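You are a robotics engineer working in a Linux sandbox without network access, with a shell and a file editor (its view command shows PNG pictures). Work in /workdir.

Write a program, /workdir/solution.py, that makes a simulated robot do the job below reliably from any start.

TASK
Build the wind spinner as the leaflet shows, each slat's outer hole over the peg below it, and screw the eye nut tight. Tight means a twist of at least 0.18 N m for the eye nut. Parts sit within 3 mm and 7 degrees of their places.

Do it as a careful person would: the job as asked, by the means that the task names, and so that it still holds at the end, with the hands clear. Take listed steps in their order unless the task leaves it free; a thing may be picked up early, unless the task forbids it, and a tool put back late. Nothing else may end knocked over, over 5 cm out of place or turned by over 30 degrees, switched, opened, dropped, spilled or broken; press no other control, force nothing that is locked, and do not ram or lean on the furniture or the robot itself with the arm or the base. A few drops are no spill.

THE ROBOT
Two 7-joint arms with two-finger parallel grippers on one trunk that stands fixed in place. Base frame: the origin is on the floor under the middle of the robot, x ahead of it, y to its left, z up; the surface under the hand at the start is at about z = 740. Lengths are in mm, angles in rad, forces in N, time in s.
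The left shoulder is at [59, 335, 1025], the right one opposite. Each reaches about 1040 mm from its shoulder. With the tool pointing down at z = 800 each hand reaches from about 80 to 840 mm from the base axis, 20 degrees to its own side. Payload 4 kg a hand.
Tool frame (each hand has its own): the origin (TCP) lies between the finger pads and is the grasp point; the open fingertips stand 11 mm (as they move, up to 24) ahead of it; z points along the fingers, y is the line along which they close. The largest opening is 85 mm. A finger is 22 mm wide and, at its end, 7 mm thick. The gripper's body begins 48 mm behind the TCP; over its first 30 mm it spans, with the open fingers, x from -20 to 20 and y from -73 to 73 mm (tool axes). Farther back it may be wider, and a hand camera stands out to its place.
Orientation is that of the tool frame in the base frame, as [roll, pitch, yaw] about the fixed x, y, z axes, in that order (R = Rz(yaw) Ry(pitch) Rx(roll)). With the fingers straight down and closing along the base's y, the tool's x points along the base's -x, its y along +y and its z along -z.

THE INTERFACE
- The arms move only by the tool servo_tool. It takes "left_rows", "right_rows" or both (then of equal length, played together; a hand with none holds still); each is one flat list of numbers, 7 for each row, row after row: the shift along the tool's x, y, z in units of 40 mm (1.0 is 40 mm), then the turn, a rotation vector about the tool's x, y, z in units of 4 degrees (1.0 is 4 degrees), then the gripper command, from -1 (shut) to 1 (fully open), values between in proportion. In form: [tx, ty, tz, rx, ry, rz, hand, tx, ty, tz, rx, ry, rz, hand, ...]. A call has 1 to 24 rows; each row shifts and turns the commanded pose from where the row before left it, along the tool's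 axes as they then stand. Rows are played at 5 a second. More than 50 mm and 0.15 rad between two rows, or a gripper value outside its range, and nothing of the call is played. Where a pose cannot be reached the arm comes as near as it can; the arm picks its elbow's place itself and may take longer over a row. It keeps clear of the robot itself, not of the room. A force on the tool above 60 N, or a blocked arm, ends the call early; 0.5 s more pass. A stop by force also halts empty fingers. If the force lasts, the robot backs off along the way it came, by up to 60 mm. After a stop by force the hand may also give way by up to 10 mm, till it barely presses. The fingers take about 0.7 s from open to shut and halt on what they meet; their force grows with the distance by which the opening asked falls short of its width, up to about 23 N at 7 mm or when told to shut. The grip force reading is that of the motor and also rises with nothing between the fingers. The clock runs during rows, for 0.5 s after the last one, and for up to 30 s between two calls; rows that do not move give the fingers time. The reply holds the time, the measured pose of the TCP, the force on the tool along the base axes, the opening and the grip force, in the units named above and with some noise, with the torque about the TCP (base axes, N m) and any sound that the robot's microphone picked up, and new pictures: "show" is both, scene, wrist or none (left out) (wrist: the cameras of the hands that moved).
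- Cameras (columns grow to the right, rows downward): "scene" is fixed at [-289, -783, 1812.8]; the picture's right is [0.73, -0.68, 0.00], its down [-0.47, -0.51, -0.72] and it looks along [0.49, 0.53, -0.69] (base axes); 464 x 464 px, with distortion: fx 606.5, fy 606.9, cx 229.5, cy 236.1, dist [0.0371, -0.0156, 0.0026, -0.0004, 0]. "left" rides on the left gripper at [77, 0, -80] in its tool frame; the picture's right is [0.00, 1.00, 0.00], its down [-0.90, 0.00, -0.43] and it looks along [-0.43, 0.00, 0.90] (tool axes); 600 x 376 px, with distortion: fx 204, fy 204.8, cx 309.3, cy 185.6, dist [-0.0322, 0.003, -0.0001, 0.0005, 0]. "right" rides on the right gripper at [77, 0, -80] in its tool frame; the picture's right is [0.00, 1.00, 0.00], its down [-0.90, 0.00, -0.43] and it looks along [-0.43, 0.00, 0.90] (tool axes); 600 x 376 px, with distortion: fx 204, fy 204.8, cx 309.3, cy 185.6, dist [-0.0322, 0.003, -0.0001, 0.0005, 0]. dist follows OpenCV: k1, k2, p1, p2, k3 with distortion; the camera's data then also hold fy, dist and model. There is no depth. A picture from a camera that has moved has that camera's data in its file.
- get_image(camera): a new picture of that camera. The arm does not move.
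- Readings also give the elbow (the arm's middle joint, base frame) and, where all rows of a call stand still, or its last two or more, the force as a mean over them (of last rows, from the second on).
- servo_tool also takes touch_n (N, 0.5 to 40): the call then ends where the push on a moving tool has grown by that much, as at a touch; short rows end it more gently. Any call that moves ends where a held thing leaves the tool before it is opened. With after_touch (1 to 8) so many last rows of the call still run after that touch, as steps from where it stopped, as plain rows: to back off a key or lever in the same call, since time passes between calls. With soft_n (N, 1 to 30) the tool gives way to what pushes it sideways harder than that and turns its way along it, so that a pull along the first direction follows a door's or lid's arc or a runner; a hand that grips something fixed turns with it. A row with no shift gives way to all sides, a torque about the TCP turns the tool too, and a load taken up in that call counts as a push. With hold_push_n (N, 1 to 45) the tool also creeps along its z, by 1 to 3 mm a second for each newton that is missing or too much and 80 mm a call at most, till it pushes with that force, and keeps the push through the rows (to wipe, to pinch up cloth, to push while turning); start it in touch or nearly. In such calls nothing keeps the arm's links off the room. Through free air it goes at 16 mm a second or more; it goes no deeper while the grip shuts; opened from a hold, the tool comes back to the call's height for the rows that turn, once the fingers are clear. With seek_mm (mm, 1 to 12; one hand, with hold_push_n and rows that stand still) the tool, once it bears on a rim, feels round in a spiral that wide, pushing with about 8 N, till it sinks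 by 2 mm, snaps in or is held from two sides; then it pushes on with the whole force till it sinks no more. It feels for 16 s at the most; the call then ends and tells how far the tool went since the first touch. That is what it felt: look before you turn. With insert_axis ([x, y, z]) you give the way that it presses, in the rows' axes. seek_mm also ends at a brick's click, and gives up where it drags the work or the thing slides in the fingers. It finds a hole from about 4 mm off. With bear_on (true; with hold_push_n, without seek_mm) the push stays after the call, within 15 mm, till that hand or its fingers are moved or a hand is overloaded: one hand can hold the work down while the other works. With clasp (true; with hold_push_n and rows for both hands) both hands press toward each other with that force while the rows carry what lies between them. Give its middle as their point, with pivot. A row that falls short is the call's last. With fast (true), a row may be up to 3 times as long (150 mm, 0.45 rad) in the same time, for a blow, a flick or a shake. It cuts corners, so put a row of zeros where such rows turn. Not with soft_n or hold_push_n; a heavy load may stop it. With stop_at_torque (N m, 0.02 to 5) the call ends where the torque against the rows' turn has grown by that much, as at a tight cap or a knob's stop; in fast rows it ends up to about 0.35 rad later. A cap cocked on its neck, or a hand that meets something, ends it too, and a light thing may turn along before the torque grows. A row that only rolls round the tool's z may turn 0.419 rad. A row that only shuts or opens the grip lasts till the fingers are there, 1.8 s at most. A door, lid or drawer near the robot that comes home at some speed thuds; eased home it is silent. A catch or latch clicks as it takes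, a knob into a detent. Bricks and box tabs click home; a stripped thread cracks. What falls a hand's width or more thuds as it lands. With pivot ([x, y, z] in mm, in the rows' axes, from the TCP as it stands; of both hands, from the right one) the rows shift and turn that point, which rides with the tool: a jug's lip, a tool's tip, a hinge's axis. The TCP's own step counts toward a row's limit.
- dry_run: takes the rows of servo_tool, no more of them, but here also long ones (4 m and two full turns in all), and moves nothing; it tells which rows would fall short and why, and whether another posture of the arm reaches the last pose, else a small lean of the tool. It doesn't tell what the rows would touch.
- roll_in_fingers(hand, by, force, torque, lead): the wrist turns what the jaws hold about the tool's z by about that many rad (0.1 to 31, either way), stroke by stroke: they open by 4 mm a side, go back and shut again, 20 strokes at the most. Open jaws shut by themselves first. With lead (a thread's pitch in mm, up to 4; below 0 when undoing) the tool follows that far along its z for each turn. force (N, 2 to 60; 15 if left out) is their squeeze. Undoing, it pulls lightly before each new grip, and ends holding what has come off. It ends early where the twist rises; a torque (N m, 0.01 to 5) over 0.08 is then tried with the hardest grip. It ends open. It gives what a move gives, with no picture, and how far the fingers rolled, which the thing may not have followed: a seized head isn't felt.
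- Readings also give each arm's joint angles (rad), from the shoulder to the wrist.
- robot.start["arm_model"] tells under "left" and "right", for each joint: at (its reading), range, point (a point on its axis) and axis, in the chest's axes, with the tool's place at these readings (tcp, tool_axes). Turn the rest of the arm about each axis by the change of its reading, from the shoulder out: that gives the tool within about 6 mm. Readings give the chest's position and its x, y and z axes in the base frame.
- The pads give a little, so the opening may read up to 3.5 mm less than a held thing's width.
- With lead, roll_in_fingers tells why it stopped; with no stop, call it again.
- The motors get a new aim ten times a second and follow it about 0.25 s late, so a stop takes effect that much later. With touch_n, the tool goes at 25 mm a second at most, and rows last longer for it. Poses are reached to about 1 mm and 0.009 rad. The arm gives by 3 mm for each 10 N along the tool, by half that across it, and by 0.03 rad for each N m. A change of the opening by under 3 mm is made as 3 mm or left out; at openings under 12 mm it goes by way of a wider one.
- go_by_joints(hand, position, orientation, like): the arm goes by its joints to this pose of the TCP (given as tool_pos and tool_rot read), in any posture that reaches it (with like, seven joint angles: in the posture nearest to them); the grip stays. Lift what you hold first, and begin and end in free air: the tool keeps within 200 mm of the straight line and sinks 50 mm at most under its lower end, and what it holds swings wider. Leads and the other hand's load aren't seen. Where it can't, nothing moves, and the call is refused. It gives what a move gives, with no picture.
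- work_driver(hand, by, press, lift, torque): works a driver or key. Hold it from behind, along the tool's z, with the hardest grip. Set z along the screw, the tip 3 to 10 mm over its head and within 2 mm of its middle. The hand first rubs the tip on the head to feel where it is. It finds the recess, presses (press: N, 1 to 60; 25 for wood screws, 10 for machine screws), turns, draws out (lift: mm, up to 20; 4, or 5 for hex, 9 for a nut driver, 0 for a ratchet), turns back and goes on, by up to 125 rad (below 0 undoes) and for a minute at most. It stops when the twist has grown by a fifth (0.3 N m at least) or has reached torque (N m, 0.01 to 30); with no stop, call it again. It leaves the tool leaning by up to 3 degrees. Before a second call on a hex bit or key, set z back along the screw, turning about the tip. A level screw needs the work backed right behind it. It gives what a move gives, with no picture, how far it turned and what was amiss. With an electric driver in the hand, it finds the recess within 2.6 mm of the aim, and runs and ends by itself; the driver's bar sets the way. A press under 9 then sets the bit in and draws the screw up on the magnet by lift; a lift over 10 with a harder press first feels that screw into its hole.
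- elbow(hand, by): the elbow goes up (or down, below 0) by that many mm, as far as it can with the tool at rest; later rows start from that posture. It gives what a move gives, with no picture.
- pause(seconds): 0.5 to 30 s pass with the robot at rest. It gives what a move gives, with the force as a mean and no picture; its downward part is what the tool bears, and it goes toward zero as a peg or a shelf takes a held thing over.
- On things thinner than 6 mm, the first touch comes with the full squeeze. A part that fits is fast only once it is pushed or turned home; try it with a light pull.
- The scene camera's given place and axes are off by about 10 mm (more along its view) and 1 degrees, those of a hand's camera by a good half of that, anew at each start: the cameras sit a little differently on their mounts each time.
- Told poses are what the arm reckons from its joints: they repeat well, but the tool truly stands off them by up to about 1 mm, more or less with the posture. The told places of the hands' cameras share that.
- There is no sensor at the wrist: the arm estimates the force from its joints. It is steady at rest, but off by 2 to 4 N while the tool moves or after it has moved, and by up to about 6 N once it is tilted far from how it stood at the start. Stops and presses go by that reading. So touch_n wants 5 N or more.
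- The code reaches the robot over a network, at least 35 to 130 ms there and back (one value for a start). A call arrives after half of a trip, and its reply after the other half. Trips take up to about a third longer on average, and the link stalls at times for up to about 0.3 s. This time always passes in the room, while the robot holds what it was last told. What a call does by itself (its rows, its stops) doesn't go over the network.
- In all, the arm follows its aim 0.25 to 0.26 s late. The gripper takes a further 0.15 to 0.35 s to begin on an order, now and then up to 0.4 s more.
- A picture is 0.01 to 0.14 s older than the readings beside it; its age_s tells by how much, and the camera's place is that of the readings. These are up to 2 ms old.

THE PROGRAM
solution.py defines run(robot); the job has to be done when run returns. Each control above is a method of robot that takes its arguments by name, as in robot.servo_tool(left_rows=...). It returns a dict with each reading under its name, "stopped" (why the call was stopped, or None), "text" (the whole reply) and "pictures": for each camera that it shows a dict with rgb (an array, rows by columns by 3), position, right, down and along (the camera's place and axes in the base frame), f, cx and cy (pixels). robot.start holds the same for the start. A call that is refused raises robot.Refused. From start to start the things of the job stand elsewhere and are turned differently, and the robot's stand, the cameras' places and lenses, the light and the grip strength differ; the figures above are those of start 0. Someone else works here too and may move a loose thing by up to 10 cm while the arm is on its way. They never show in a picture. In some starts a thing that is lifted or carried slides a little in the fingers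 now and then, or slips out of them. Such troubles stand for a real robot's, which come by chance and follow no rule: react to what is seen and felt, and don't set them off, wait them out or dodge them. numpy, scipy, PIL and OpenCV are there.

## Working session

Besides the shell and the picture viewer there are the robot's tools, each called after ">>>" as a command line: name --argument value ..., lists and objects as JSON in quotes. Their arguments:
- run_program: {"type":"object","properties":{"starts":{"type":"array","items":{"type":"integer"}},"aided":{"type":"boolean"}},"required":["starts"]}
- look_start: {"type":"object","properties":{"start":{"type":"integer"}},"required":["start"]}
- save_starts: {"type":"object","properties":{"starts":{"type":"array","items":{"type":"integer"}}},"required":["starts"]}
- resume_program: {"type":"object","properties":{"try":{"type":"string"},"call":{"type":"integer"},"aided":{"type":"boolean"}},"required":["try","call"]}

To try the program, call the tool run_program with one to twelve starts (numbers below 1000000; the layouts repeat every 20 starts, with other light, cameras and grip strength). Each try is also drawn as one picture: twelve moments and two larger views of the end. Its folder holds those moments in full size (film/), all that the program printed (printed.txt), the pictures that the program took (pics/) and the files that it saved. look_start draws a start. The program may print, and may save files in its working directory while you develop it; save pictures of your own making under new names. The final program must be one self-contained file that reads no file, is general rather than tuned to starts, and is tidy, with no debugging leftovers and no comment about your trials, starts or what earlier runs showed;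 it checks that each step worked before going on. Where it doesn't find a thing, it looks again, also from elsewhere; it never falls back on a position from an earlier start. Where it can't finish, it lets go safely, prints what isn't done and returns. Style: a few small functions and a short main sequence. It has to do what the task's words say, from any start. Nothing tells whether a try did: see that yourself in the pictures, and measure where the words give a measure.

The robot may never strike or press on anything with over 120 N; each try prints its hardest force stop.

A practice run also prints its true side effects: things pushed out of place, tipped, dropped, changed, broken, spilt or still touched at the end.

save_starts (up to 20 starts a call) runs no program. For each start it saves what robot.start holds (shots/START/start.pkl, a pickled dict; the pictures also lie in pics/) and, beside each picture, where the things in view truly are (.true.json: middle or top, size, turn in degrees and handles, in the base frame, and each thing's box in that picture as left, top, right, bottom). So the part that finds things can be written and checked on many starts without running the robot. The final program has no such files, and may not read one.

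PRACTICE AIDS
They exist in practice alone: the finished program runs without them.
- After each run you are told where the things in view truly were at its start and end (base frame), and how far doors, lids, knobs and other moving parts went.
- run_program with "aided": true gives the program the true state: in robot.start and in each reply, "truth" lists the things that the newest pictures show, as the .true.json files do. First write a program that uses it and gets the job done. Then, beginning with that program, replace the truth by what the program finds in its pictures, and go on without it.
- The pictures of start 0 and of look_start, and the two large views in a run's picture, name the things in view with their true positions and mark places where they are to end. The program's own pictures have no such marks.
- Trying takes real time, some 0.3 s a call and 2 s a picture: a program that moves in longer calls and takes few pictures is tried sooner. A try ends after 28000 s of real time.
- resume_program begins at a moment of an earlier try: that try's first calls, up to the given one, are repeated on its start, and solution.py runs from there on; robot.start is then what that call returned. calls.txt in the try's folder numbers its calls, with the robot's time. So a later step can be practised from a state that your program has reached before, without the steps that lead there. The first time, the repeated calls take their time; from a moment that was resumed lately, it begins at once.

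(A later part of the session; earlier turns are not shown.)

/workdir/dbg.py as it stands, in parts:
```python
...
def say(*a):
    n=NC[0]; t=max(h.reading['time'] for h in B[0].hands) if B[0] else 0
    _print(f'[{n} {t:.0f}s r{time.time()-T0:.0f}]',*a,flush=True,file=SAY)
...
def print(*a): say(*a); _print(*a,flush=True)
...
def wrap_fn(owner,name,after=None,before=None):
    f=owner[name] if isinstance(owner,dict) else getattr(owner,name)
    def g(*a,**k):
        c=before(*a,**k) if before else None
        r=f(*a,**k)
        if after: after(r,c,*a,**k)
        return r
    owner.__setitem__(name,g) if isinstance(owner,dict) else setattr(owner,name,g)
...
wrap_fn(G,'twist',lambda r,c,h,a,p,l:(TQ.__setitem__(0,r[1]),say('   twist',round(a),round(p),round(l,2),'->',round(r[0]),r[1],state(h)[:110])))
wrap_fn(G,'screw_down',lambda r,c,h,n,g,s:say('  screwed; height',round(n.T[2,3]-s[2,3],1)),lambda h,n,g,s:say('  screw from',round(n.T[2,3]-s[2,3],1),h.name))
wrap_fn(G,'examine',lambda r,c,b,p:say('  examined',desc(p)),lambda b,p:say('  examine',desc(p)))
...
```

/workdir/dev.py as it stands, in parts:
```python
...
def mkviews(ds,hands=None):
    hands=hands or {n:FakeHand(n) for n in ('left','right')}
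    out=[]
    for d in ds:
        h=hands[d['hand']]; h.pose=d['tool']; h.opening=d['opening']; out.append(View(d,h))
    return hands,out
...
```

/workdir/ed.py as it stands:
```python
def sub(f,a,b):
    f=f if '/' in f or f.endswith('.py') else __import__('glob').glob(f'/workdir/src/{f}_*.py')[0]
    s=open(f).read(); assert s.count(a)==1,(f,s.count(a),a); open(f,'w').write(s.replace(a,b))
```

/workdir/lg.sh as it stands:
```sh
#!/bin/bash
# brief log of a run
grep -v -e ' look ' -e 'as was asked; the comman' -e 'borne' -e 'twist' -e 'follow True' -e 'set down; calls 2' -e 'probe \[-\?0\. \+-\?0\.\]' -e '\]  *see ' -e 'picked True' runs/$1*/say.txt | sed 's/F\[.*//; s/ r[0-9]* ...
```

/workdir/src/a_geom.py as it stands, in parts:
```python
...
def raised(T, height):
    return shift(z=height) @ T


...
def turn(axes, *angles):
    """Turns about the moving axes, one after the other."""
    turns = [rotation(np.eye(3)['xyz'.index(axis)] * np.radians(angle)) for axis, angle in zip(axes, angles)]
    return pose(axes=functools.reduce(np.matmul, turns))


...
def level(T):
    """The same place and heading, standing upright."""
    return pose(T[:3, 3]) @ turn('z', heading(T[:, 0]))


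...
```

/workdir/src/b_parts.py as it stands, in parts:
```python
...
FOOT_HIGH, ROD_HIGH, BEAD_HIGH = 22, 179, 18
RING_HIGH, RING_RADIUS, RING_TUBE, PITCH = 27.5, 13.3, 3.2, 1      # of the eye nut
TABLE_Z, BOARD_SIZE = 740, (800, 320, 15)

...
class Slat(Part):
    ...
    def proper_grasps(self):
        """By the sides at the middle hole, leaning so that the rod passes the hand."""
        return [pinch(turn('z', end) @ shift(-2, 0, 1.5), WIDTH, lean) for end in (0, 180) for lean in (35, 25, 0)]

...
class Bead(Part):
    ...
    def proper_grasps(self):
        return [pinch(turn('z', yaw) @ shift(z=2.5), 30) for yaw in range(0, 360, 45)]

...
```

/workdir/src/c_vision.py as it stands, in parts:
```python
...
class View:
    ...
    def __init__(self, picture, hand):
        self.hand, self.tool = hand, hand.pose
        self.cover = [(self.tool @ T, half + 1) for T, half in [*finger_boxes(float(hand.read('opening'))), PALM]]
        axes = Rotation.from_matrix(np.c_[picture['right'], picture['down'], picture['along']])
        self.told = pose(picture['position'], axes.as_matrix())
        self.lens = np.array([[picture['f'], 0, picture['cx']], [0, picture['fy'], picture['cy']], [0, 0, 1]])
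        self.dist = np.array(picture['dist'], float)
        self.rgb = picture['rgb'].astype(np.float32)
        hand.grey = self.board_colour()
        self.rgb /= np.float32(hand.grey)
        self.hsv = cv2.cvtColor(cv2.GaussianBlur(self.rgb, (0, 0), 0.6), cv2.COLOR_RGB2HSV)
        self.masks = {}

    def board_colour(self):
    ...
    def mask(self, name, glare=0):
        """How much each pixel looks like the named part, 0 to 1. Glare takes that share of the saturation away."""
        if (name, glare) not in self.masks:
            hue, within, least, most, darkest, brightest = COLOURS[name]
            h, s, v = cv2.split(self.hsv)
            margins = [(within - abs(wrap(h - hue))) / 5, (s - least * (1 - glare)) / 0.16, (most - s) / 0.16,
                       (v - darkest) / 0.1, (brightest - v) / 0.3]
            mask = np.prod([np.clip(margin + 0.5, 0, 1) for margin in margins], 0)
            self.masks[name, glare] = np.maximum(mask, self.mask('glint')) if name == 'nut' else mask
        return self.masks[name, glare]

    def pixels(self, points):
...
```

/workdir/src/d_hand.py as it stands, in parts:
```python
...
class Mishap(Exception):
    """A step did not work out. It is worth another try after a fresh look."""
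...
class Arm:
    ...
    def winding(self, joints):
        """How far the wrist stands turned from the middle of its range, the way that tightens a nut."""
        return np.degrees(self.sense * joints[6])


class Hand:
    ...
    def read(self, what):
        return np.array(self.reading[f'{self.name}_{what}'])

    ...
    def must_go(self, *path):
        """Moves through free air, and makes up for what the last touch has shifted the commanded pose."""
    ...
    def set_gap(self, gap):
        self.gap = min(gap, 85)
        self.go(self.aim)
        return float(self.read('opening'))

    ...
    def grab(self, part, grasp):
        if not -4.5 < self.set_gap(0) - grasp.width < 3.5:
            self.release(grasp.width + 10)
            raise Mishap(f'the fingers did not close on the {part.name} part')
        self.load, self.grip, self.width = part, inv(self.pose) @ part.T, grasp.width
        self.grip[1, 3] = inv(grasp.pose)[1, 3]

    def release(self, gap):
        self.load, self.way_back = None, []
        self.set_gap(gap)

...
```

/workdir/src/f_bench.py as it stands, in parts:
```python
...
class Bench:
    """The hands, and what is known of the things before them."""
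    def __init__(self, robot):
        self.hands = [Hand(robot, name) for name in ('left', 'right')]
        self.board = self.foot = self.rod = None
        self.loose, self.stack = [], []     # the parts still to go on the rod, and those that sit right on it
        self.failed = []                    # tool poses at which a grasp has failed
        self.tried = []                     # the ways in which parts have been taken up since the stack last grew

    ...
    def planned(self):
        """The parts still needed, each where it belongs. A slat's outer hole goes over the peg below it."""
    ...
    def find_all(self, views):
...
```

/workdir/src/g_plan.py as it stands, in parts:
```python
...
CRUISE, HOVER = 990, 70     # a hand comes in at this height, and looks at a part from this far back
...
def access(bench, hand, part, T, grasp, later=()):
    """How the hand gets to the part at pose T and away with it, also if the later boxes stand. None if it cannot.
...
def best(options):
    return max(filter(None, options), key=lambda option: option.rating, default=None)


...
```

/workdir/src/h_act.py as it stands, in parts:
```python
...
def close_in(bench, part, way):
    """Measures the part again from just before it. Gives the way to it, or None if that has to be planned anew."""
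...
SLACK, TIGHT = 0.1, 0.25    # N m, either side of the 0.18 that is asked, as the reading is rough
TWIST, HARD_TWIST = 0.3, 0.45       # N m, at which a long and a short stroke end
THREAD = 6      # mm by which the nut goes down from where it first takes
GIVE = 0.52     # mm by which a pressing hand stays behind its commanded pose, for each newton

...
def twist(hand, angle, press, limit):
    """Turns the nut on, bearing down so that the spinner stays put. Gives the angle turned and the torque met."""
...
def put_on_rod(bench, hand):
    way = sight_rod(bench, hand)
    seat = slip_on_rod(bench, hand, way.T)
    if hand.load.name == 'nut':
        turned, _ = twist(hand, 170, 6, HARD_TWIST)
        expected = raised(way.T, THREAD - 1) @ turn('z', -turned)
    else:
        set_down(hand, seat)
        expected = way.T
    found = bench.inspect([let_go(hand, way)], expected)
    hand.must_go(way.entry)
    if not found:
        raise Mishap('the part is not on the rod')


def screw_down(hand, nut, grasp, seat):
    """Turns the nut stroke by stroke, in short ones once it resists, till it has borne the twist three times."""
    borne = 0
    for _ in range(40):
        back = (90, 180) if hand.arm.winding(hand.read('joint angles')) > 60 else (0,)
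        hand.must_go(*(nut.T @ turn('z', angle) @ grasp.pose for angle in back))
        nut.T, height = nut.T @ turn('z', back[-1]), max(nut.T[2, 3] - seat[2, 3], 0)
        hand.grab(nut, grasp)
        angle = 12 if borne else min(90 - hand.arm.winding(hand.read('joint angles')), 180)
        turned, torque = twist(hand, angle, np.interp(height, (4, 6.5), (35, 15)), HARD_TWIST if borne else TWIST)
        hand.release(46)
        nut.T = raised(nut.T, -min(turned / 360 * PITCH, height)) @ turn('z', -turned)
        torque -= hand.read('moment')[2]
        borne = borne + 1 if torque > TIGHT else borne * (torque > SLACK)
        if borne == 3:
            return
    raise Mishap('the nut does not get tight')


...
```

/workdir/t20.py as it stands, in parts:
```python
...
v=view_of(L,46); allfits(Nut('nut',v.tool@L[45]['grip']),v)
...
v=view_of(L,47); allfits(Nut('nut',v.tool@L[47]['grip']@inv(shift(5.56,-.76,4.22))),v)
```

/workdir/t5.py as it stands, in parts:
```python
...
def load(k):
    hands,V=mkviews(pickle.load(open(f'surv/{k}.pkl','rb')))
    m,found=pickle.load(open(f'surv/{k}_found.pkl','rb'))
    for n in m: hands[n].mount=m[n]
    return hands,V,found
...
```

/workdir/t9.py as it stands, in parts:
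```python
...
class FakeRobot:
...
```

```bash
cd /workdir && cat > t30.py <<'E'
import glob,re,sys
for d in sorted(glob.glob('runs/03[0-9]_start*')):
    try: L=open(d+'/say.txt').read().split('\n')
    except: continue
    out=[];cur=None
    for l in L:
        m=re.search(r'screw from (\S+) (\S+)',l)
        if m: out.append(f'|from {m[1]} {m[2]}:')
        m=re.search(r'twist (\S+) (\S+) (\S+) -> (\S+) (\S+)',l)
        if m: cur=m
        m=re.search(r'borne (\S+)',l)
        if m and cur and out:
            out.append(f"{cur[4]}{'*' if m[1]=='inf' else ''}" if int(cur[1])>12 and m[1]=='inf' else (f"{cur[4]}({m[1]})" if int(cur[1])>12 else f"s{cur[4]}({m[1]})")); cur=None
        m=re.search(r'screwed; height (\S+)',l)
        if m: out.append(f'=> {m[1]}')
    if out: print(d[5:],' '.join(out)); print()
E
python t30.py; ls runs | tail -30
```

```text
034_start44 |from 5.6 left: 57(0.11) 42* s12(0.05) 121(0.04) 175(0.07) 180(-0.06) 180(0.08) 180(0.06) 13* s12(0.0) 164(0.0) 94* s12(0.03) 84(-0.03) 170(0.09) 64* s12(0.1) 111(0.05) 165* s12(0.08) 23* s12(-0.02) 133* s1(inf) s2(inf) => 0.0

034_start48 |from 1.6 left: 180(0.09) 58(0.0) 172(0.16) 180(0.04) 180(-0.1) 180(0.06) 180(0.06) 180(-0.12) 180(0.06) 181(0.0) 180(0.09) 180(0.06) 37* s12(0.27) s8(inf) s2(inf) => 0.0

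034_start49 |from 4.7 right: 180(0.06) 71(0.01) 167(0.08) 180(0.0) 180(0.09) 180(0.01) 180(0.09) 180(-0.01) 180(0.05) 0(-0.05) 180(0.03) 180(0.04) 147* s12(0.21) s8(inf) s2(inf) => 0.0

034_start51 |from 5.5 left: 180(0.01) 61(0.13) 174(0.12) 180(0.0) 180(0.08) 180(0.08) 180(0.03) 180(0.19) 180(0.04) 180(0.1) 180(-0.02) 165* s3(inf) s2(inf) => 0.0

034_start54 |from 4.3 left: 180(0.07) 34(0.02) 163(-0.03) 67* s12(-0.03) 108(0.12) 173(-0.08) 123* s12(0.05) 59(0.07) 167(-0.11) 16* s12(0.04) 152(0.13) 177(-0.11) 180(0.09) 180(-0.09) 180(0.17) 14* s12(-0.02) 2* s3(inf) s12(0.31) => 0.0

034_start55 |from 2.2 right: 93(-0.04) 174(-0.03) 180(-0.25) 180(0.12) 180(0.15) 179(0.05) 180(0.09) 180(-0.08) 180(0.11) 180(-0.02) 180(-0.05) 90* s12(0.31) s12(0.53) => 0.0

034_start63 |from 2.3 left: 157(0.03) 180(0.02) 180(0.02) 180(0.06) 18* s12(-0.01) 158(-0.06) 180(0.08) 180(0.07) 180(0.08) 180(-0.03) 180(-0.02) 180(0.02) 62* s12(0.14) 17* s12(0.19) s12(0.27) s12(0.28) s3(inf) s10(inf) => 0.0

034_start72 |from 6.4 left: 83(0.01) 172(-0.03) 180(0.03) 180(0.14) 180(-0.04) 180(0.03) 180(-0.23) 180(0.04) 180(-0.01) 180(0.11) 180(0.03) 120* s12(0.14) 18* s12(0.34) s12(0.43) => 0.7

034_start73 |from 2.4 left: 180(0.19) 44(-0.03) 167(0.15) 179(0.1) 180(0.11) 179(0.03) 180(-0.04) 180(0.0) 180(-0.02) 180(0.27) 180(0.04) 155* s8(inf) s3(inf) => 0.0

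034_start79 |from 6.9 left: 32(0.16) 172(0.07) 154* s12(0.02) 180(0.05) 180(-0.19) 31(-0.04) 170(-0.06) 180(0.01) 180(-0.02) 180(0.07) 180(-0.04) 15* s12(0.02) 157(-0.1) 179(0.17) 27* s12(0.32) s12(0.18) 3* s11(inf) s10(inf) => 1.1

037_start60 |from 3.9 left: 146* s12(0.07) 166(0.03) 179(0.0) 180(0.01) 180(-0.04) 180(0.06) 180(0.02) 180(-0.02) 180(0.09) 180(-0.04) 180(0.04) 95* s12(0.23) s10(inf) s12(0.36) => 0.0

037_start61 |from 6.0 right: 180(-0.18) 36* s12(-0.01) 176(0.12) 178(0.04) 10* s12(0.08) 60* s12(0.27) s12(0.18) s12(0.18) s12(-0.05) 60(0.11) 168(0.12) 178(0.12) 6* s12(-0.05) 163(0.07) 178(-0.08) 179* s12(-0.03) 74* s12(-0.21) 91(-0.09) 171(0.16) 19* s1(inf) s7(inf) => 0.3

033_start43
033_start46
033_start47
033_start52
033_start53
033_start59
033_start76
034_start44
034_start48
034_start49
034_start51
034_start54
034_start55
034_start63
034_start72
034_start73
034_start79
035_start20
035_start39
036_start20
037_start57
037_start58
037_start60
037_start61
037_start62
037_start65
037_start66
037_start67
037_start70
037_start96
```

```bash
cd /workdir && for s in 57 58 62 65 66 67 70 96; do echo "== $s"; ls runs/037_start$s | tr '\n' ' '; echo; tail -2 runs/037_start$s/say.txt 2>/dev/null | cut -c1-160; done; ls runs/037_start60 | head -40
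```

```text
== 57
pics printed.txt say.txt snap_108.pkl snap_30.pkl snap_56.pkl snap_82.pkl solution.py start.pkl trace.txt 
[128 382s r1497]    look 28 inhand [ 0.49  0.21 -0.08 -0.1   0.02 -0.07] ag 0.96
[128 382s r3874]    follow True rod moved [-0.07  0.27] rod-top [ 0.1  -0.24] turn -0.1
== 58
pics printed.txt say.txt snap_30.pkl snap_57.pkl snap_86.pkl solution.py start.pkl trace.txt 
[86 223s r293]   pick yellow [375.28 170.51 754.99] h90.1 t0.0 left lean 0 w28 op44 r9.3
[97 384s r2781]   picked True hover fix [ 0.3   1.32  0.28 -0.03  0.03 -0.01] l p[373.9 171.4 990.9] F[ 0.4  1.8 -0.9] M[-0.08 -0.09 -0.2 ] op27.9 gf26.9 
== 62
pics printed.txt say.txt snap_30.pkl snap_48.pkl snap_73.pkl snap_98.pkl solution.py start.pkl trace.txt 
[114 308s r1469]    look 27 inhand [-0.08 -0.04 -0.09  0.15 -0.05  0.09] ag 0.96
[114 308s r3846]    follow True rod moved [ 1.47 -1.84] rod-top [0.55 0.04] turn 0.0
== 65
pics printed.txt say.txt snap_30.pkl snap_55.pkl snap_80.pkl solution.py start.pkl trace.txt 
[105 260s r653]    look 25 inhand [-0.85 -0.34  0.24  0.07  0.14 -0.  ] ag 1.0
[105 260s r659]   lay down
== 66
pics printed.txt say.txt snap_30.pkl snap_97.pkl solution.py start.pkl trace.txt 
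[97 343s r3882] == step 0 blue
[97 343s r3884]   pick blue [ 460.15 -431.79  753.86] h91.3 t0.0 right lean 35 w28 op44 r10.3
== 67
pics printed.txt say.txt snap_107.pkl snap_30.pkl snap_55.pkl snap_81.pkl solution.py start.pkl trace.txt 
[120 368s r3871]    look 28 inhand [-0.19  0.01 -0.05  0.1   0.03 -0.06] ag 0.92
[120 368s r3871]    follow True rod moved [-0.25 -0.26] rod-top [0.59 0.36] turn -0.1
== 70
pics printed.txt say.txt snap_62.pkl snap_92.pkl solution.py start.pkl trace.txt 
[92 362s r1185] == step 1 green
[92 362s r3821]   pick green [ 301.76 -281.95  753.48] h-106.3 t0.0 right lean 35 w28 op44 r9.0
== 96
pics printed.txt say.txt snap_62.pkl snap_87.pkl solution.py start.pkl trace.txt 
[87 343s r1112] == step 1 green
[87 343s r3850]   pick green [640.33 325.1  753.38] h175.4 t0.0 left lean 35 w28 op44 r9.6
calls.txt
film
film.png
log.pkl
pics
printed.txt
say.txt
snap_111.pkl
snap_146.pkl
snap_175.pkl
snap_202.pkl
snap_226.pkl
snap_253.pkl
snap_283.pkl
snap_30.pkl
snap_313.pkl
snap_338.pkl
snap_366.pkl
snap_395.pkl
snap_57.pkl
snap_81.pkl
solution.py
start.pkl
trace.txt
```

```bash
cd /workdir && dmesg 2>/dev/null | tail -20; cat runs/037_start66/printed.txt; cat runs/037_start57/printed.txt;  ./lg.sh 037_start66 200; ./lg.sh 037_start70 200; ./lg.sh 037_start96 200; ./lg.sh 037_start62 200;  ./lg.sh 037_start65 200; ps aux --sort=-rss | head -5
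```

```text
Trying again: the blue part is not where it was.
[30 79s] survey 12 of 12 foot [ 433.97 -115.16  753.86] h146.5 t0.0 ['green [649.75 292.41 751.84] h-5.1 t15.2', 'blue [571.79 348.61 738.86] h170.5 t0.0', 'nut [398.31 -39.05 768.93] h148.7 t104.3']
[30 79s] == step 0 blue
[30 79s]   pick blue [ 495.16 -344.2   753.86] h101.4 t0.0 right lean 35 w28 op44 r9.3
[33 114s] Trying again: the blue part is not where it was.
[66 198s]    inspect False NOT STACKED
[66 198s]    inspect False NOT STACKED
[97 343s]    inspect False NOT STACKED
[97 343s]    inspect False NOT STACKED
[97 343s] survey 12 of 12 foot [ 433.86 -114.95  753.86] h146.6 t0.0 ['green [649.93 292.39 751.96] h-5.1 t15.1', 'blue [571.75 348.84 738.86] h170.5 t0.0', 'nut [398.22 -39.15 769.02] h147.8 t104.0']
[97 343s] == step 0 blue
[97 343s]   pick blue [ 460.15 -431.79  753.86] h91.3 t0.0 right lean 35 w28 op44 r10.3
[62 229s]    inspect False NOT STACKED
[62 229s] survey 12 of 12 foot [396.7   35.28 753.48] h-151.7 t0.0 ['red [468.24 473.23 753.02] h-27.1 t14.4', 'blue [612.09 465.26 738.48] h94.5 t0.0', 'nut [491.53 -30.14 767.94] h122.0 t104.9']
[62 229s] == step 0 blue
[62 229s]   pick blue [ 442.53 -208.57  753.48] h-75.8 t0.0 right lean 35 w28 op38 r8.8
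[75 267s] REFUSED go_by_joints it found no way there; nothing moved
[92 362s] == step 1 green
[92 362s]   pick green [ 301.76 -281.95  753.48] h-106.3 t0.0 right lean 35 w28 op44 r9.0
[62 238s]    inspect False NOT STACKED
[62 238s] survey 12 of 12 foot [475.09 130.85 753.38] h-136.6 t0.0 ['yellow [633.14 498.89 756.23] h146.3 t145.7', 'blue [652.3  406.5  750.92] h1.3 t18.2', 'nut [551.06  34.35 768.09] h-51.7 t104.6']
[62 238s] == step 0 blue
[62 238s]   pick blue [ 486.24 -169.54  753.38] h90.1 t0.0 right lean 35 w28 op44 r9.2
[82 300s]    set down; calls 3 height 2.7 r p[464.9 120.6 805.2] 
[87 343s] == step 1 green
[87 343s]   pick green [640.33 325.1  753.38] h175.4 t0.0 left lean 35 w28 op44 r9.6
[30 79s] survey 12 of 12 foot [429.84 -28.16 753.94] h-37.9 t0.0 ['red [615.63 379.37 750.64] h-86.0 t8.3', 'blue [456.58 390.94 757.98] h2.1 t157.4', 'nut [564.74  83.34 768.75] h11.4 t104.3']
[30 79s] == step 0 blue
[30 79s]   pick blue [ 485.64 -269.07  753.94] h90.1 t0.0 right lean 0 w80 op85 r8.2
[40 119s]   lay down
[48 137s]   laid blue [ 487.4  -149.4   753.94] h-0.0 t0.0
[48 137s] == step 0 blue
[48 137s]   pick blue [ 487.4  -149.4   753.94] h-0.0 t0.0 right lean 35 w28 op44 r9.1
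[68 176s]    set down; calls 3 height 0.1 r p[442.  -37.8 803.8] 
[73 183s] == step 1 green
[73 183s]   pick green [ 360.68 -247.07  753.94] h-35.3 t0.0 right lean 35 w28 op44 r9.4
[93 224s]    set down; calls 3 height -0.5 r p[413.7 -23.  816.1] 
[98 230s] == step 2 yellow
[98 230s]   pick yellow [426.76 220.53 753.94] h90.0 t0.0 left lean 35 w28 op44 r9.1
[30 80s] survey 12 of 12 foot [515.44 -78.85 754.57] h90.2 t0.0 ['yellow [559.5  338.47 739.57] h2.2 t0.0', 'nut [431.06 -26.8  770.39] h-33.0 t105.7']
[30 80s] == step 0 blue
[30 80s]   pick blue [ 485.96 -319.21  754.57] h90.3 t0.0 right lean 35 w28 op44 r10.0
[50 136s]    set down; calls 3 height 0.8 r p[516.3 -96.  804.4] 
[55 142s] == step 1 green
[55 142s]   pick green [ 378.21 -299.18  754.57] h-82.8 t0.0 right lean 35 w28 op34 r8.3
[75 183s]    set down; calls 3 height 0.2 r p[510.2 -65.9 817.3] 
[80 189s] == step 2 yellow
[80 189s]   pick nut [431.06 -26.8  770.39] h-33.0 t105.7 right lean 75 w23.5 op39.5 r5.6
[91 217s]   hand over
[103 255s]   handed over l p[ 464.9  116.6 1037.8] 
[105 260s]   lay down
USER       PID %CPU %MEM    VSZ   RSS TTY      STAT START   TIME COMMAND
root         1  0.4  0.3  66376 13856 ?        S<Ll Dec25   3:12 /process_api --firecracker-init --addr 0.0.0.0:2024 --max-ws-buffer-size 32768 --block-local-connections --log-vsock-port 5002 --control-vsock-port 5001 --listen-vsock-port 2024 --tcp-readiness-only --auth-required
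agent     7869  0.0  0.1   7112  4216 ?        R    05:29   0:00 ps aux --sort=-rss
agent      446  0.0  0.0   6080  3548 ?        Ss   Dec25   0:00 bash /dev/fd/3
```

```bash
cd /workdir && cat rp.py | head -80; cat t9.py; cat par.sh; cat ed.py
```

```text
from dev import *
class FakeRobot:
    def __init__(s,k): s.start=pickle.load(open(f'/workdir/shots/{k%20}/start.pkl','rb'))
def restore(b,S):
    for h,d in zip(b.hands,S['hands']):
        for k,v in d.items(): setattr(h,k,v)
        if h.load: h.load=new_part(*h.load)
    b.board,b.foot,b.rod=Board('board',S['board']),Foot('foot',S['foot']),Rod('rod',S['rod'])
    b.loose=[new_part(*p) for p in S['loose']]; b.stack=[new_part(*p) for p in S['stack']]
    return b
def rundir(n): return glob.glob(f'/workdir/runs/{n:03d}_start{CUR[0]}*')[0]
def bench_at(d,call):
    k=int(d.split('start')[1].split('_')[0].split('/')[0]); return restore(Bench(FakeRobot(k)),pickle.load(open(f'{d}/snap_{call}.pkl','rb')))
def logs(d): return pickle.load(open(f'{d}/log.pkl','rb'))
def view_of(L,i):
    d=L[i]; h=FakeHand(d['hand']); h.mount=d['mount']; h.grey=d['grey']; h.pose=d['tool']; h.opening=d['opening']; return View(d,h)
def six(T,U=np.eye(4)): return offset(U,T)*[1,1,1,57.3,57.3,57.3]
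def sheet(ims,cols=2):
    ims=list(ims); ims+=[ims[0]*0]*(-len(ims)%cols)
    cv2.imwrite('/workdir/my/z.png',np.vstack([np.hstack(ims[i:i+cols]) for i in range(0,len(ims),cols)]))
from dev import *
from t4 import tcmp
class FakeRobot:
    def __init__(s,k): s.start=pickle.load(open(f'shots/{k}/start.pkl','rb'))
def bench_of(k):
    b=Bench(FakeRobot(k)); m,found=pickle.load(open(f'surv/{k}_found.pkl','rb'))
    mk=lambda n,T:{'board':Board,'foot':Foot,'bead':Bead,'nut':Nut}.get(n,Slat)(n,T)
    P=[mk(*f) for f in found]; b.board,b.foot,b.loose=P[0],P[1],P[2:]; b.rod=Rod('rod',b.foot.T); return b
if __name__=='__main__':
  for k in map(int,sys.argv[1:]):
    hands,V=mkviews(pickle.load(open(f'surv/{k}.pkl','rb'))); TR=truth(k)
    b=Bench(FakeRobot(k)); b.hands=list(hands.values()); t=time.time(); ok=b.find_all(V)
    print(k,ok,'t',round(time.time()-t),'n',len(b.loose),'z',round(b.board.T[2,3],1))
    for p in [b.board,b.foot]+b.loose:
        d,dh,dt,tt=tcmp(p,TR); ag=agreement(p,best_views(p.T[:3,3],V),b.covers() if p in b.loose else ())
        if norm(d)>2.5 or abs(dh)>2 or abs(dt)>3 or ag<0.55: print('   ',p.name,d,round(dh,1),round(dt,1),'tilt',tt['tilt'],'ag',round(ag,2))
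    pickle.dump((dict((n,h.mount) for n,h in hands.items()),[(p.name,p.T) for p in [b.board,b.foot]+b.loose]),open(f'surv/{k}_found.pkl','wb'))
#!/bin/bash
OMP_NUM_THREADS=1 python $1 0 1 2 3 4 5 6 7 8 9 > my/o1.txt 2>&1 &
OMP_NUM_THREADS=1 python $1 10 11 12 13 14 15 16 17 18 19 > my/o2.txt 2>&1
wait; cat my/o1.txt my/o2.txt | sed 's/np.float64//g'
def sub(f,a,b):
    f=f if '/' in f or f.endswith('.py') else __import__('glob').glob(f'/workdir/src/{f}_*.py')[0]
    s=open(f).read(); assert s.count(a)==1,(f,s.count(a),a); open(f,'w').write(s.replace(a,b))
```

```bash
cd /workdir && cp -r src my/src_bak4 && cat > t31.py <<'E'
from dev import *
from t9 import FakeRobot
import resource
rss=lambda:resource.getrusage(resource.RUSAGE_SELF).ru_maxrss//1024
print('start',rss())
for k in map(int,sys.argv[1:]):
    hands,V=mkviews(pickle.load(open(f'surv/{k}.pkl','rb'))); print(len(V),'views',rss())
    b=Bench(FakeRobot(k)); b.hands=list(hands.values()); t=time.process_time(); ok=b.find_all(V)
    print(k,ok,'cpu',round(time.process_time()-t,1),'n',len(b.loose),rss(),sum(len(v.masks) for v in V))
E
python t31.py 16; cat dev.py
```

```text
start 84
14 views 169
16 True cpu 35.7 n 12 343 154
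import pickle,json,glob,sys,time
exec(''.join(open(f).read() for f in sorted(glob.glob('/workdir/src/[a-y]_*.py'))))
np.set_printoptions(suppress=True,linewidth=200,precision=2)
class FakeHand:
    def __init__(s,name): s.name=name; s.mount=np.eye(4); s.grey=np.array([95.,95,95]); s.ground=grid(range(300, 580, 8), range(-330, 330, 8), TABLE_Z + 15); s.side=1 if name=='left' else -1; s.shoulder=np.array([59,335*s.side,1025])
    def read(s,w): return s.opening
def mkviews(ds,hands=None):
    hands=hands or {n:FakeHand(n) for n in ('left','right')}
    out=[]
    for d in ds:
        h=hands[d['hand']]; h.pose=d['tool']; h.opening=d['opening']; out.append(View(d,h))
    return hands,out
def truth(s):
    th={}
    for c in ['scene','left','right']:
        for t in json.load(open(f'/workdir/shots/{s%20}/pics/000_{c}.true.json'))['things']: th.setdefault((t['name'],tuple(t['centre'])),t)
    return list(th.values())
def draw(v,parts,S=2,crop=None,covers=()):
    im=cv2.resize((255*np.clip(v.rgb/2.6,0,1)**0.8).astype(np.uint8)[:,:,::-1],None,fx=S,fy=S,interpolation=cv2.INTER_CUBIC)
    for part in parts:
        P,sl,miss=measure(part,v,2,covers)
        if len(P)==0: continue
        for p,m in zip(v.pixels(P),miss):
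            cv2.circle(im,(int((p[0]+.5)*S*16-8),int((p[1]+.5)*S*16-8)),14,(255,255,255) if abs(m)<0.8 else (255,0,255),-1,cv2.LINE_AA,4)
    if crop is not None: im=im[crop[1]*S:crop[3]*S,crop[0]*S:crop[2]*S]
    return im
def desc(p): return f"{p.name:7s} {p.T[:3,3]} head {heading(p.T[:,0]):7.1f} tilt {tilt(p.T):6.1f}"
def mdesc(h): return offset(np.eye(4),h.mount)*[1,1,1,57.3,57.3,57.3]
```

```bash
cd /workdir && python - <<'E'
from ed import sub
sub('c',"""        self.hsv = cv2.cvtColor(cv2.GaussianBlur(self.rgb, (0, 0), 0.6), cv2.COLOR_RGB2HSV)
        self.masks = {}
""","""        self.masks = {}     # kept as bytes
""")
sub('c',"""            h, s, v = cv2.split(self.hsv)
""","""            h, s, v = cv2.split(cv2.cvtColor(cv2.GaussianBlur(self.rgb, (0, 0), 0.6), cv2.COLOR_RGB2HSV))
""")
sub('c',"""            self.masks[name, glare] = np.maximum(mask, self.mask('glint')) if name == 'nut' else mask
        return self.masks[name, glare]
""","""            mask = np.maximum(mask, self.mask('glint')) if name == 'nut' else mask
            self.masks[name, glare] = np.uint8(255 * mask + 0.5)
        return self.masks[name, glare] * np.float32(1 / 255)
""")
sub('h',"""THREAD = 6      # mm by which the nut goes down from where it first takes
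""","")
sub('b',"""RING_HIGH, RING_RADIUS, RING_TUBE, PITCH = 27.5, 13.3, 3.2, 1      # of the eye nut
""","""RING_HIGH, RING_RADIUS, RING_TUBE = 27.5, 13.3, 3.2     # of the eye nut
THREAD, PITCH = 6, 1                # the nut goes down this far from where it first takes, and this far in a turn
""")
sub('f',"""        self.failed = []                    # tool""","""        self.thread = THREAD                # how far the nut still has to go down, by the turns it was given
        self.failed = []                    # tool""")
sub('h',"""        expected = raised(way.T, THREAD - 1) @ turn('z', -turned)
""","""        bench.thread = THREAD - turned / 360 * PITCH
        expected = raised(way.T, bench.thread) @ turn('z', -turned)
""")
s=open('src/h_act.py').read()
i=s.index('def screw_down(')
s=s[:i]+'''def screw_down(bench, hand, nut, grasp):
    """Turns the nut stroke by stroke, in short ones once it resists, till it has borne the twist time after time."""
    seat, borne = bench.planned()[0].T, 0
    for _ in range(50):
        nut.T = raised(level(nut.T), seat[2, 3] + bench.thread - nut.T[2, 3])
        back = (90, 180) if hand.arm.winding(hand.read('joint angles')) > 60 else (0,)
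        hand.must_go(*(nut.T @ turn('z', angle) @ grasp.pose for angle in back))
        nut.T = nut.T @ turn('z', back[-1])
        hand.grab(nut, grasp)
        angle = 12 if borne else min(90 - hand.arm.winding(hand.read('joint angles')), 180)
        press = np.interp(bench.thread, (THREAD - 2, THREAD), (35, 20))
        turned, torque = twist(hand, angle, press, HARD_TWIST if borne else TWIST)
        hand.release(46)
        nut.T, bench.thread = nut.T @ turn('z', -turned), max(bench.thread - turned / 360 * PITCH, 0)
        torque -= hand.read('moment')[2]
        borne = borne + 1 if torque > TIGHT else borne * (torque > SLACK)
        if borne >= (3 if bench.thread < PITCH / 4 else 6):
            return
    raise Mishap('the nut does not get tight')


def screw_tight(bench, nut):
    way = best(access(bench, hand, nut, level(nut.T), grasp) for hand in bench.hands for grasp in nut.proper_grasps())
    if not (way and close_in(bench, nut, way)):
        raise Mishap('no hand can get at the nut')
    way.hand.set_gap(46)
    screw_down(bench, way.hand, nut, way.grasp)
    way.hand.must_go(raised(way.hand.aim, HOVER))
    bench.stack.append(bench.loose.pop())
'''
open('src/h_act.py','w').write(s)
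sub('dbg.py',"""wrap_fn(G,'screw_down',lambda r,c,h,n,g,s:say('  screwed; height',round(n.T[2,3]-s[2,3],1)),lambda h,n,g,s:say('  screw from',round(n.T[2,3]-s[2,3],1),h.name))""",
"""wrap_fn(G,'screw_down',lambda r,c,b,h,n,g:say('  screwed; height',round(b.thread,2),'rss',__import__('resource').getrusage(0).ru_maxrss//1024),lambda b,h,n,g:say('  screw from',round(n.T[2,3]-b.planned()[0].T[2,3],1),h.name))""")
E
python t31.py 16; grep -h -E "screw from|screwed|twist" runs/034_start48/say.txt runs/034_start72/say.txt runs/034_start55/say.txt | cut -c1-110; grep -E "^(4[0-9][0-9]) " runs/034_start48/trace.txt | sed -n 1,5p | cut -c1-200
```

```text
start 84
14 views 129
16 True cpu 43.9 n 12 223 154
[380 860s r1283]    twist 170 6 0.45 -> 170 0.02 l p[407.6 118.8 969. ] F[-0.9  0.8  0.5] M[-0.22 -0.13  0.02]
[389 877s r1304]   screw from 1.6 left
[393 886s r1396]    twist 180 35 0.3 -> 180 0.1 l p[407.6 119.3 966.1] F[ 0.1  2.  -1. ] M[0.01 0.06 0.08] op6
[399 895s r1460]    twist 58 35 0.3 -> 58 0.03 l p[407.8 118.2 966.1] F[-0.3  1.4 -0.3] M[-0.21  0.08  0.02] o
[404 911s r1572]    twist 172 35 0.3 -> 172 0.16 l p[408.5 118.7 965.5] F[-0.2  1.1 -0.4] M[-0.28  0.08  0.11]
[409 927s r1676]    twist 180 35 0.3 -> 180 0.12 l p[408.5 118.5 965. ] F[1.3 1.  1.1] M[-0.08 -0.29  0.07] op
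[415 944s r1800]    twist 180 35 0.3 -> 180 -0.02 l p[409.2 118.9 964.5] F[ 1.   2.1 -0.1] M[-0.2  -0.27 -0.02
[421 960s r1905]    twist 180 35 0.3 -> 180 0.14 l p[408.3 118.6 964.1] F[1.5 0.7 0.2] M[ 0.05 -0.01  0.04] op
[427 976s r2011]    twist 180 35 0.3 -> 180 0.08 l p[408.4 117.6 963.6] F[ 0.4 -1.5  0.2] M[-0.3  -0.04  0.06]
[432 991s r2126]    twist 180 35 0.3 -> 180 0.09 l p[407.5 118.2 963.2] F[ 0.  -2.5 -0.6] M[-0.28 -0.31  0.11]
[438 1007s r2241]    twist 180 35 0.3 -> 180 0.05 l p[408.6 118.6 962.5] F[-0.8  1.9 -0.3] M[-0.18 -0.06  0.  
[443 1023s r2367]    twist 180 35 0.3 -> 181 0.01 l p[408.  118.3 962.4] F[ 1.7  1.3 -1.8] M[ 0.04 -0.25  0.16
[449 1039s r2476]    twist 180 35 0.3 -> 180 0.18 l p[408.3 118.3 961.7] F[ 1.4 -0.4 -0.4] M[-0.37  0.08  0.1 
[454 1054s r2566]    twist 180 35 0.3 -> 180 0.11 l p[407.5 118.6 961.2] F[ 1.6 -3.2 -2.1] M[-0.07 -0.21  0.1 
[460 1068s r2591]    twist 180 35 0.3 -> 37 inf l p[409.3 118.9 961. ] F[-2.4  1.1  0. ] M[0.   0.14 0.05] op6
[465 1074s r2607]    twist 12 35 0.45 -> 12 0.42 l p[410.2 117.9 961.1] F[1.5 2.4 1.6] M[-0.25 -0.04  0.2 ] op
[471 1082s r2625]    twist 12 35 0.45 -> 8 inf l p[408.9 118.1 960.8] F[-0.5  2.1  0.6] M[-0.05  0.    0.18] o
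[477 1088s r2639]    twist 12 35 0.45 -> 2 inf l p[407.7 118.8 961.2] F[-2.2  3.7  0.7] M[-0.25  0.    0.09] o
[478 1090s r2642]   screwed; height 0.0
[575 1379s r1832]    twist 170 6 0.45 -> 170 -0.06 l p[486.2 169.1 969.2] F[-3.9  0.6  1.5] M[0.1  0.21 0.14] 
[585 1402s r1866]   screw from 6.4 left
[589 1409s r1938]    twist 83 16 0.3 -> 83 -0.02 l p[485.7 168.  970.3] F[-1.3  0.6  3. ] M[ 0.1  -0.08  0.02]
[594 1424s r2040]    twist 172 18 0.3 -> 172 0.01 l p[486.1 168.4 968.8] F[0.9 3.8 0.8] M[0.   0.02 0.01] op6.
[600 1440s r2143]    twist 180 22 0.3 -> 180 0.02 l p[486.3 169.  969.5] F[-0.7  1.3  2.1] M[ 0.2  -0.06 -0.01
[605 1455s r2250]    twist 180 26 0.3 -> 180 0.17 l p[486.3 169.  967.4] F[1.  1.9 3.8] M[ 0.37 -0.3   0.19] o
[611 1472s r2370]    twist 180 30 0.3 -> 180 0.0 l p[487.  168.6 964.2] F[0.3 1.4 1.9] M[ 0.05 -0.24 -0.15] op
[617 1487s r2474]    twist 180 34 0.3 -> 180 0.03 l p[486.5 168.1 963.9] F[ 2.3 -0.1  0.7] M[0.14 0.05 0.09] o
[623 1505s r2615]    twist 180 35 0.3 -> 180 -0.1 l p[486.8 167.7 963. ] F[ 1.9 -1.   1.7] M[-0.04  0.18  0.08
[628 1521s r2744]    twist 180 35 0.3 -> 180 0.09 l p[486.2 167.8 962.8] F[ 2.4 -2.8  2.8] M[0.22 0.04 0.13] o
[634 1539s r2886]    twist 180 35 0.3 -> 180 -0.01 l p[486.4 167.8 962.2] F[ 3.3 -0.2  4.4] M[ 0.08  0.15 -0.0
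[640 1556s r3010]    twist 180 35 0.3 -> 180 0.18 l p[486.2 167.9 961.8] F[ 3.3 -2.3  2.2] M[0.17 0.12 0.  ] o
[646 1576s r3144]    twist 180 35 0.3 -> 180 0.11 l p[486.4 167.9 961.4] F[ 3.7 -2.7  0. ] M[0.42 0.16 0.02] o
[652 1591s r3229]    twist 180 35 0.3 -> 120 inf l p[487.1 167.7 960.8] F[-1.3 -0.9  1.6] M[0.42 0.14 0.06] op
[658 1598s r3258]    twist 12 35 0.45 -> 12 0.21 l p[485.8 167.7 960.8] F[1.3 2.4 1.9] M[ 0.02 -0.11  0.04] op
[664 1606s r3302]    twist 66 35 0.3 -> 18 inf l p[487.1 167.4 960.8] F[ 0.  -0.1  1.1] M[ 0.06 -0.04 -0.04] o
[670 1614s r3331]    twist 12 35 0.45 -> 12 0.29 l p[487.  166.2 960.9] F[ 3.7 -3.   2.5] M[0.15 0.28 0.02] op
[676 1620s r3365]    twist 12 35 0.45 -> 12 0.56 l p[485.9 166.5 961.2] F[ 2.3 -2.9  0.9] M[-0.09 -0.03  0.08]
[677 1622s r3371]   screwed; height 0.7
[404 885s r1365]    twist 170 6 0.45 -> 170 -0.02 l p[345.7 -54.5 969. ] F[-1.2  1.4  1. ] M[-0.01 -0.04 -0.11
[415 917s r1398]   screw from 2.2 right
[419 924s r1464]    twist 93 35 0.3 -> 93 -0.07 r p[344.7 -54.7 966.2] F[1.1 2.9 0.2] M[-0.13  0.06  0.1 ] op6
[425 943s r1602]    twist 174 35 0.3 -> 174 -0.03 r p[345.5 -55.2 965.7] F[ 3.4  1.2 -0.9] M[-0.21  0.05  0.14
[431 961s r1720]    twist 180 35 0.3 -> 180 -0.18 r p[345.  -55.4 965.2] F[3.3 2.  0. ] M[-0.43  0.22 -0.08] o
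[437 979s r1830]    twist 180 35 0.3 -> 180 0.1 r p[345.6 -54.9 964.6] F[ 2.9 -0.1  0. ] M[-0.12  0.02  0.04] 
[443 995s r1931]    twist 180 35 0.3 -> 180 0.15 r p[345.3 -54.2 964. ] F[ 1.6  2.9 -1.7] M[-0.08 -0.2   0.09]
[449 1012s r2039]    twist 179 35 0.3 -> 179 0.06 r p[344.7 -55.2 963.8] F[ 2.1  1.3 -2.2] M[-0.23 -0.16  0.11
[455 1028s r2147]    twist 180 35 0.3 -> 180 0.06 r p[344.7 -54.1 963.1] F[-1.   3.1  0.7] M[-0.13 -0.08  0.07
[461 1045s r2277]    twist 180 35 0.3 -> 180 -0.07 r p[344.4 -54.9 962.8] F[1.9 1.7 0.9] M[-0.17  0.22  0.08] 
[467 1062s r2391]    twist 180 35 0.3 -> 180 -0.04 r p[344.6 -54.  962.7] F[-1.2  1.9  3.1] M[-0.26  0.2  -0.0
[473 1078s r2512]    twist 180 35 0.3 -> 180 -0.05 r p[344.5 -53.9 963. ] F[1.3 1.4 0.7] M[-0.13 -0.1  -0.05] 
[478 1094s r2624]    twist 180 35 0.3 -> 180 -0.01 r p[343.8 -55.  963.2] F[ 0.8  3.2 -0.1] M[0.   0.02 0.05] 
[484 1109s r2729]    twist 180 35 0.3 -> 90 inf r p[345.2 -53.7 963.9] F[ 0.9 -0.1  0. ] M[-0.13  0.19  0.12] 
[489 1116s r2774]    twist 12 35 0.45 -> 12 0.3 r p[344.3 -53.3 964.3] F[ 0.3  5.7 -0.9] M[-0.26  0.01  0.13] 
[495 1123s r2811]    twist 12 35 0.45 -> 12 0.46 r p[346.  -52.6 963.6] F[2.3 6.2 0.2] M[-0.16 -0.21  0.04] op
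[496 1125s r2819]   screwed; height 0.0
400 896.2 servo l n1  p[407.8 118.2 966.1] r[-179.9   -0.1 -119.8] F[-0.1  1.5 -1.2] M[-0.26  0.03  0.03] op46.3 gf0.0 q[ 0.42  0.32 -0.16  1.75  0.06  1.07  1.49] 
401 901.6 servo l n24  p[407.7 119.  964.9] r[-179.6    0.1   60.5] F[-1.   0.5  0. ] M[-0.11 -0.13  0.06] op46.3 gf0.1 q[ 0.89  0.33  0.46  1.76 -0.17  1.09 -1.43] 
402 903.2 servo l n1  p[408.4 118.8 966.3] r[-179.7    0.1   60.5] F[-0.6  0.7  2.5] M[-0.11  0.    0.  ] op6.7 gf23.5 q[ 0.89  0.33  0.46  1.76 -0.17  1.1  -1.42] 
403 910.3 servo l n24 {'hold_push_n': np.float64(35.0), 'stop_at_torque': 0.3} p[408.5 118.7 965.4] r[-179.8    0.  -111.2] F[-5.2  4.9 33. ] M[-0.17  0.32  0.16] op6.7 gf23.4 q[ 0.37  0.33 -0.23  1.7
404 911.1 servo l n1  p[408.5 118.7 965.5] r[ 179.9    0.  -111.2] F[-0.2  1.1 -0.4] M[-0.28  0.08  0.11] op6.7 gf23.8 q[ 0.37  0.33 -0.23  1.74  0.08  1.08  1.32] 
```

```bash
cd /workdir && timeout 570 ./par.sh t9.py
```

```text
0 True t 34 n 12 z 754.6
    nut [1.89 0.38 0.14] -1.3 -3.3 tilt 107 ag 0.68
1 True t 34 n 12 z 754.2
2 True t 39 n 12 z 753.6
3 True t 28 n 12 z 754.1
4 True t 37 n 12 z 754.3
5 True t 34 n 12 z 753.6
6 True t 34 n 12 z 754.2
    nut [ 0.7   0.33 -0.98] -2.0 -2.5 tilt 107 ag 0.75
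7 True t 29 n 12 z 754.2
8 True t 40 n 12 z 754.4
9 True t 32 n 12 z 754.4
10 True t 35 n 12 z 753.8
    nut [-0.3   1.14 -2.49] -2.4 -0.3 tilt 107 ag 0.71
11 True t 41 n 12 z 754.2
12 True t 35 n 12 z 754.3
    nut [-0.39  0.1  -1.05] -2.6 -2.6 tilt 107 ag 0.7
13 True t 47 n 12 z 754.3
14 True t 31 n 12 z 753.9
15 True t 30 n 12 z 754.5
    nut [-1.05  0.61 -1.73] -2.4 -0.3 tilt 132 ag 0.79
16 True t 37 n 12 z 754.4
    blue [-0.22  0.82 -2.87] -0.1 -0.4 tilt 18 ag 0.98
17 True t 31 n 12 z 754.0
    nut [-0.79  0.15  0.07] 4.3 1.6 tilt 107 ag 0.72
18 True t 48 n 12 z 754.2
    nut [-0.25  1.63 -2.47] -1.9 -0.4 tilt 107 ag 0.74
19 True t 35 n 12 z 754.7
```

```bash
cd /workdir && grep -h "set down" runs/0{29,3[0-7]}_*/say.txt | sed 's/.*calls \([0-9]*\) height \([-0-9.]*\).*/\1 \2/' | awk '{printf "%d %.1f\n",$1,int($2*2+100.5)/2-50}' | sort -k1,1n -k2,2n | uniq -c; sed -n '/\[62 /,$p' runs/037_start96/say.txt | cut -c1-200; grep -E "^(7[4-9]|8[0-7]) " runs/037_start96/trace.txt | cut -c1-170; grep -l "does not sink" runs/*/say.txt
```

```text
      1 2 -2.0
      2 2 -1.5
      1 2 1.0
      1 2 2.0
      1 2 2.5
      2 3 -1.5
     18 3 -1.0
     26 3 -0.5
     36 3 0.0
     32 3 0.5
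     15 3 1.0
      5 3 1.5
      1 3 2.0
      3 3 2.5
      1 4 -2.5
      1 5 -1.0
[62 238s r218]    inspect False NOT STACKED
[62 238s r243] survey 12 of 12 foot [475.09 130.85 753.38] h-136.6 t0.0 ['yellow [633.14 498.89 756.23] h146.3 t145.7', 'blue [652.3  406.5  750.92] h1.3 t18.2', 'nut [551.06  34.35 768.09] h-51.7 t10
[62 238s r243] == step 0 blue
[62 238s r244]   pick blue [ 486.24 -169.54  753.38] h90.1 t0.0 right lean 35 w28 op44 r9.2
[71 277s r268]   picked True hover fix [-1.63 -0.69  0.2   0.01 -0.12  0.09] r p[ 486.  -115.4  990.2] F[-1.3  0.5 -1.4] M[-0.17 -0.06 -0.07] op28.1 gf20.7 
[75 285s r275]    look 29 inhand [-0.32 -0.07  0.82  0.09 -0.09 -1.67] ag 0.76
[77 288s r278]    look 30 inhand [-0.26  0.21  0.25  0.23  1.18 -0.34] ag 0.74
[77 288s r278]    follow True rod moved [1.   0.66] rod-top [0.06 0.66] turn -0.2
[79 291s r283]    on rod; probe [0. 0.] r p[464.9 120.1 952.3] F[ 4.3 -0.2 -2. ] M[0.12 0.04 0.03] op28.1 gf20.9 
[82 300s r316]    set down; calls 3 height 2.7 r p[464.9 120.6 805.2] F[ 2.8 -0.7 -0.2] M[0.18 0.08 0.19] op28.1 gf20.7 
[86 312s r1002]    see blue [ 0.1  -1.12  0.52 -0.36  0.05  1.97] 0.98
[87 343s r1112] == step 1 green
[87 343s r3850]   pick green [640.33 325.1  753.38] h175.4 t0.0 left lean 35 w28 op44 r9.6
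74 284.6 servo r n2  p[415.2 170.7 985.2] r[-179.8   35.1 -136.7] F[ 2.9 -0.7 -2.3] M[0.14 0.11 0.22] op28.1 gf20.9 q[ 0.36  0.7  -1.12  1.68  1.29  0.89  1.93] 
75 285.4 servo r n1  p[415.3 170.8 985.5] r[-179.8   35.1 -136.7] F[ 2.5 -0.7 -2.3] M[0.13 0.08 0.2 ] op28.1 gf21.1 q[ 0.36  0.7  -1.12  1.68  1.29  0.89  1.93] 
76 286.9 servo r n4  p[511.3  68.7 985.7] r[-180.    35.1 -136.7] F[ 2.2  0.5 -1.7] M[ 0.02  0.07 -0.05] op28.1 gf21.3 q[-0.02  0.72 -1.22  1.73  1.24  0.77  2.21] 
77 287.7 servo r n1  p[511.4  68.5 985.6] r[-179.8   35.1 -136.7] F[ 2.2  0.5 -1.6] M[ 0.04  0.07 -0.07] op28.1 gf20.6 q[-0.02  0.72 -1.22  1.73  1.24  0.77  2.21] 
78 288.9 servo r n2  p[464.9 120.3 965.2] r[ 179.6   34.  -135.2] F[ 3.4 -0.7 -1.9] M[0.17 0.19 0.17] op28.1 gf20.4 q[ 0.16  0.73 -1.15  1.74  1.28  0.78  2.08] 
79 290.9 servo r n7 {'touch_n': 10} p[464.9 120.1 952.3] r[ 179.5   34.1 -135.2] F[ 4.3 -0.2 -2. ] M[0.12 0.04 0.03] op28.1 gf20.9 q[ 0.17  0.74 -1.12  1.76  1.32  0.76  
80 297.1 servo r n4 {'touch_n': 12} p[465.1 120.1 813.9] r[ 179.6   34.1 -135.2] F[ 3.   0.5 -1.1] M[ 0.1  -0.04  0.15] op28.1 gf20.6 q[ 0.29  0.96 -0.91  1.88  1.85  0.6
81 299.1 servo r n7 {'touch_n': 12} p[465.  120.6 805.2] r[ 179.7   34.3 -135.1] F[ 1.2 -3.4  7.9] M[0.13 0.03 0.17] op28.1 gf20.7 q[ 0.29  0.98 -0.9   1.89  1.9   0.67  
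82 299.9 servo r n1  p[464.9 120.6 805.2] r[ 179.8   34.3 -135.1] F[ 2.8 -0.7 -0.2] M[0.18 0.08 0.19] op28.1 gf20.7 q[ 0.29  0.97 -0.9   1.89  1.9   0.67  1.52] 
83 302.6 servo r n1  p[465.  120.6 805.2] r[ 179.7   34.3 -135.1] F[ 2.6 -0.7 -0.9] M[0.22 0.12 0.22] op44.5 gf0.0 q[ 0.29  0.97 -0.9   1.89  1.9   0.67  1.52] 
84 307.0 servo r n2  p[436.6  92.2 864.1] r[ 179.8   34.4 -135. ] F[ 2.3 -0.1 -1.8] M[0.01 0.13 0.07] op44.5 gf0.2 q[ 0.23  0.81 -0.98  1.99  1.75  0.66  1.58] 
85 309.3 servo r n1  p[436.9  92.4 863.2] r[ 179.7   34.3 -135.1] F[ 2.3 -0.1 -1.6] M[0.01 0.07 0.05] op85.1 gf0.1 q[ 0.23  0.81 -0.98  1.99  1.74  0.66  1.58] 
86 311.6 servo r n1  p[436.8  92.4 863.2] r[ 179.7   34.3 -135.1] F[ 2.4 -0.2 -1.6] M[0.03 0.08 0.07] op85.1 gf0.0 q[ 0.23  0.81 -0.98  1.99  1.74  0.66  1.58] 
87 342.9 servo r n3  p[437.5  91.4 990.2] r[ 179.6   34.  -135.2] F[ 2.4 -1.1 -1.1] M[0.13 0.04 0.17] op85.1 gf0.2 q[ 0.06  0.65 -1.25  1.82  1.23  0.8   2.08] 
runs/034_start79/say.txtgrep: runs/029_*/say.txt: No such file or directory
```

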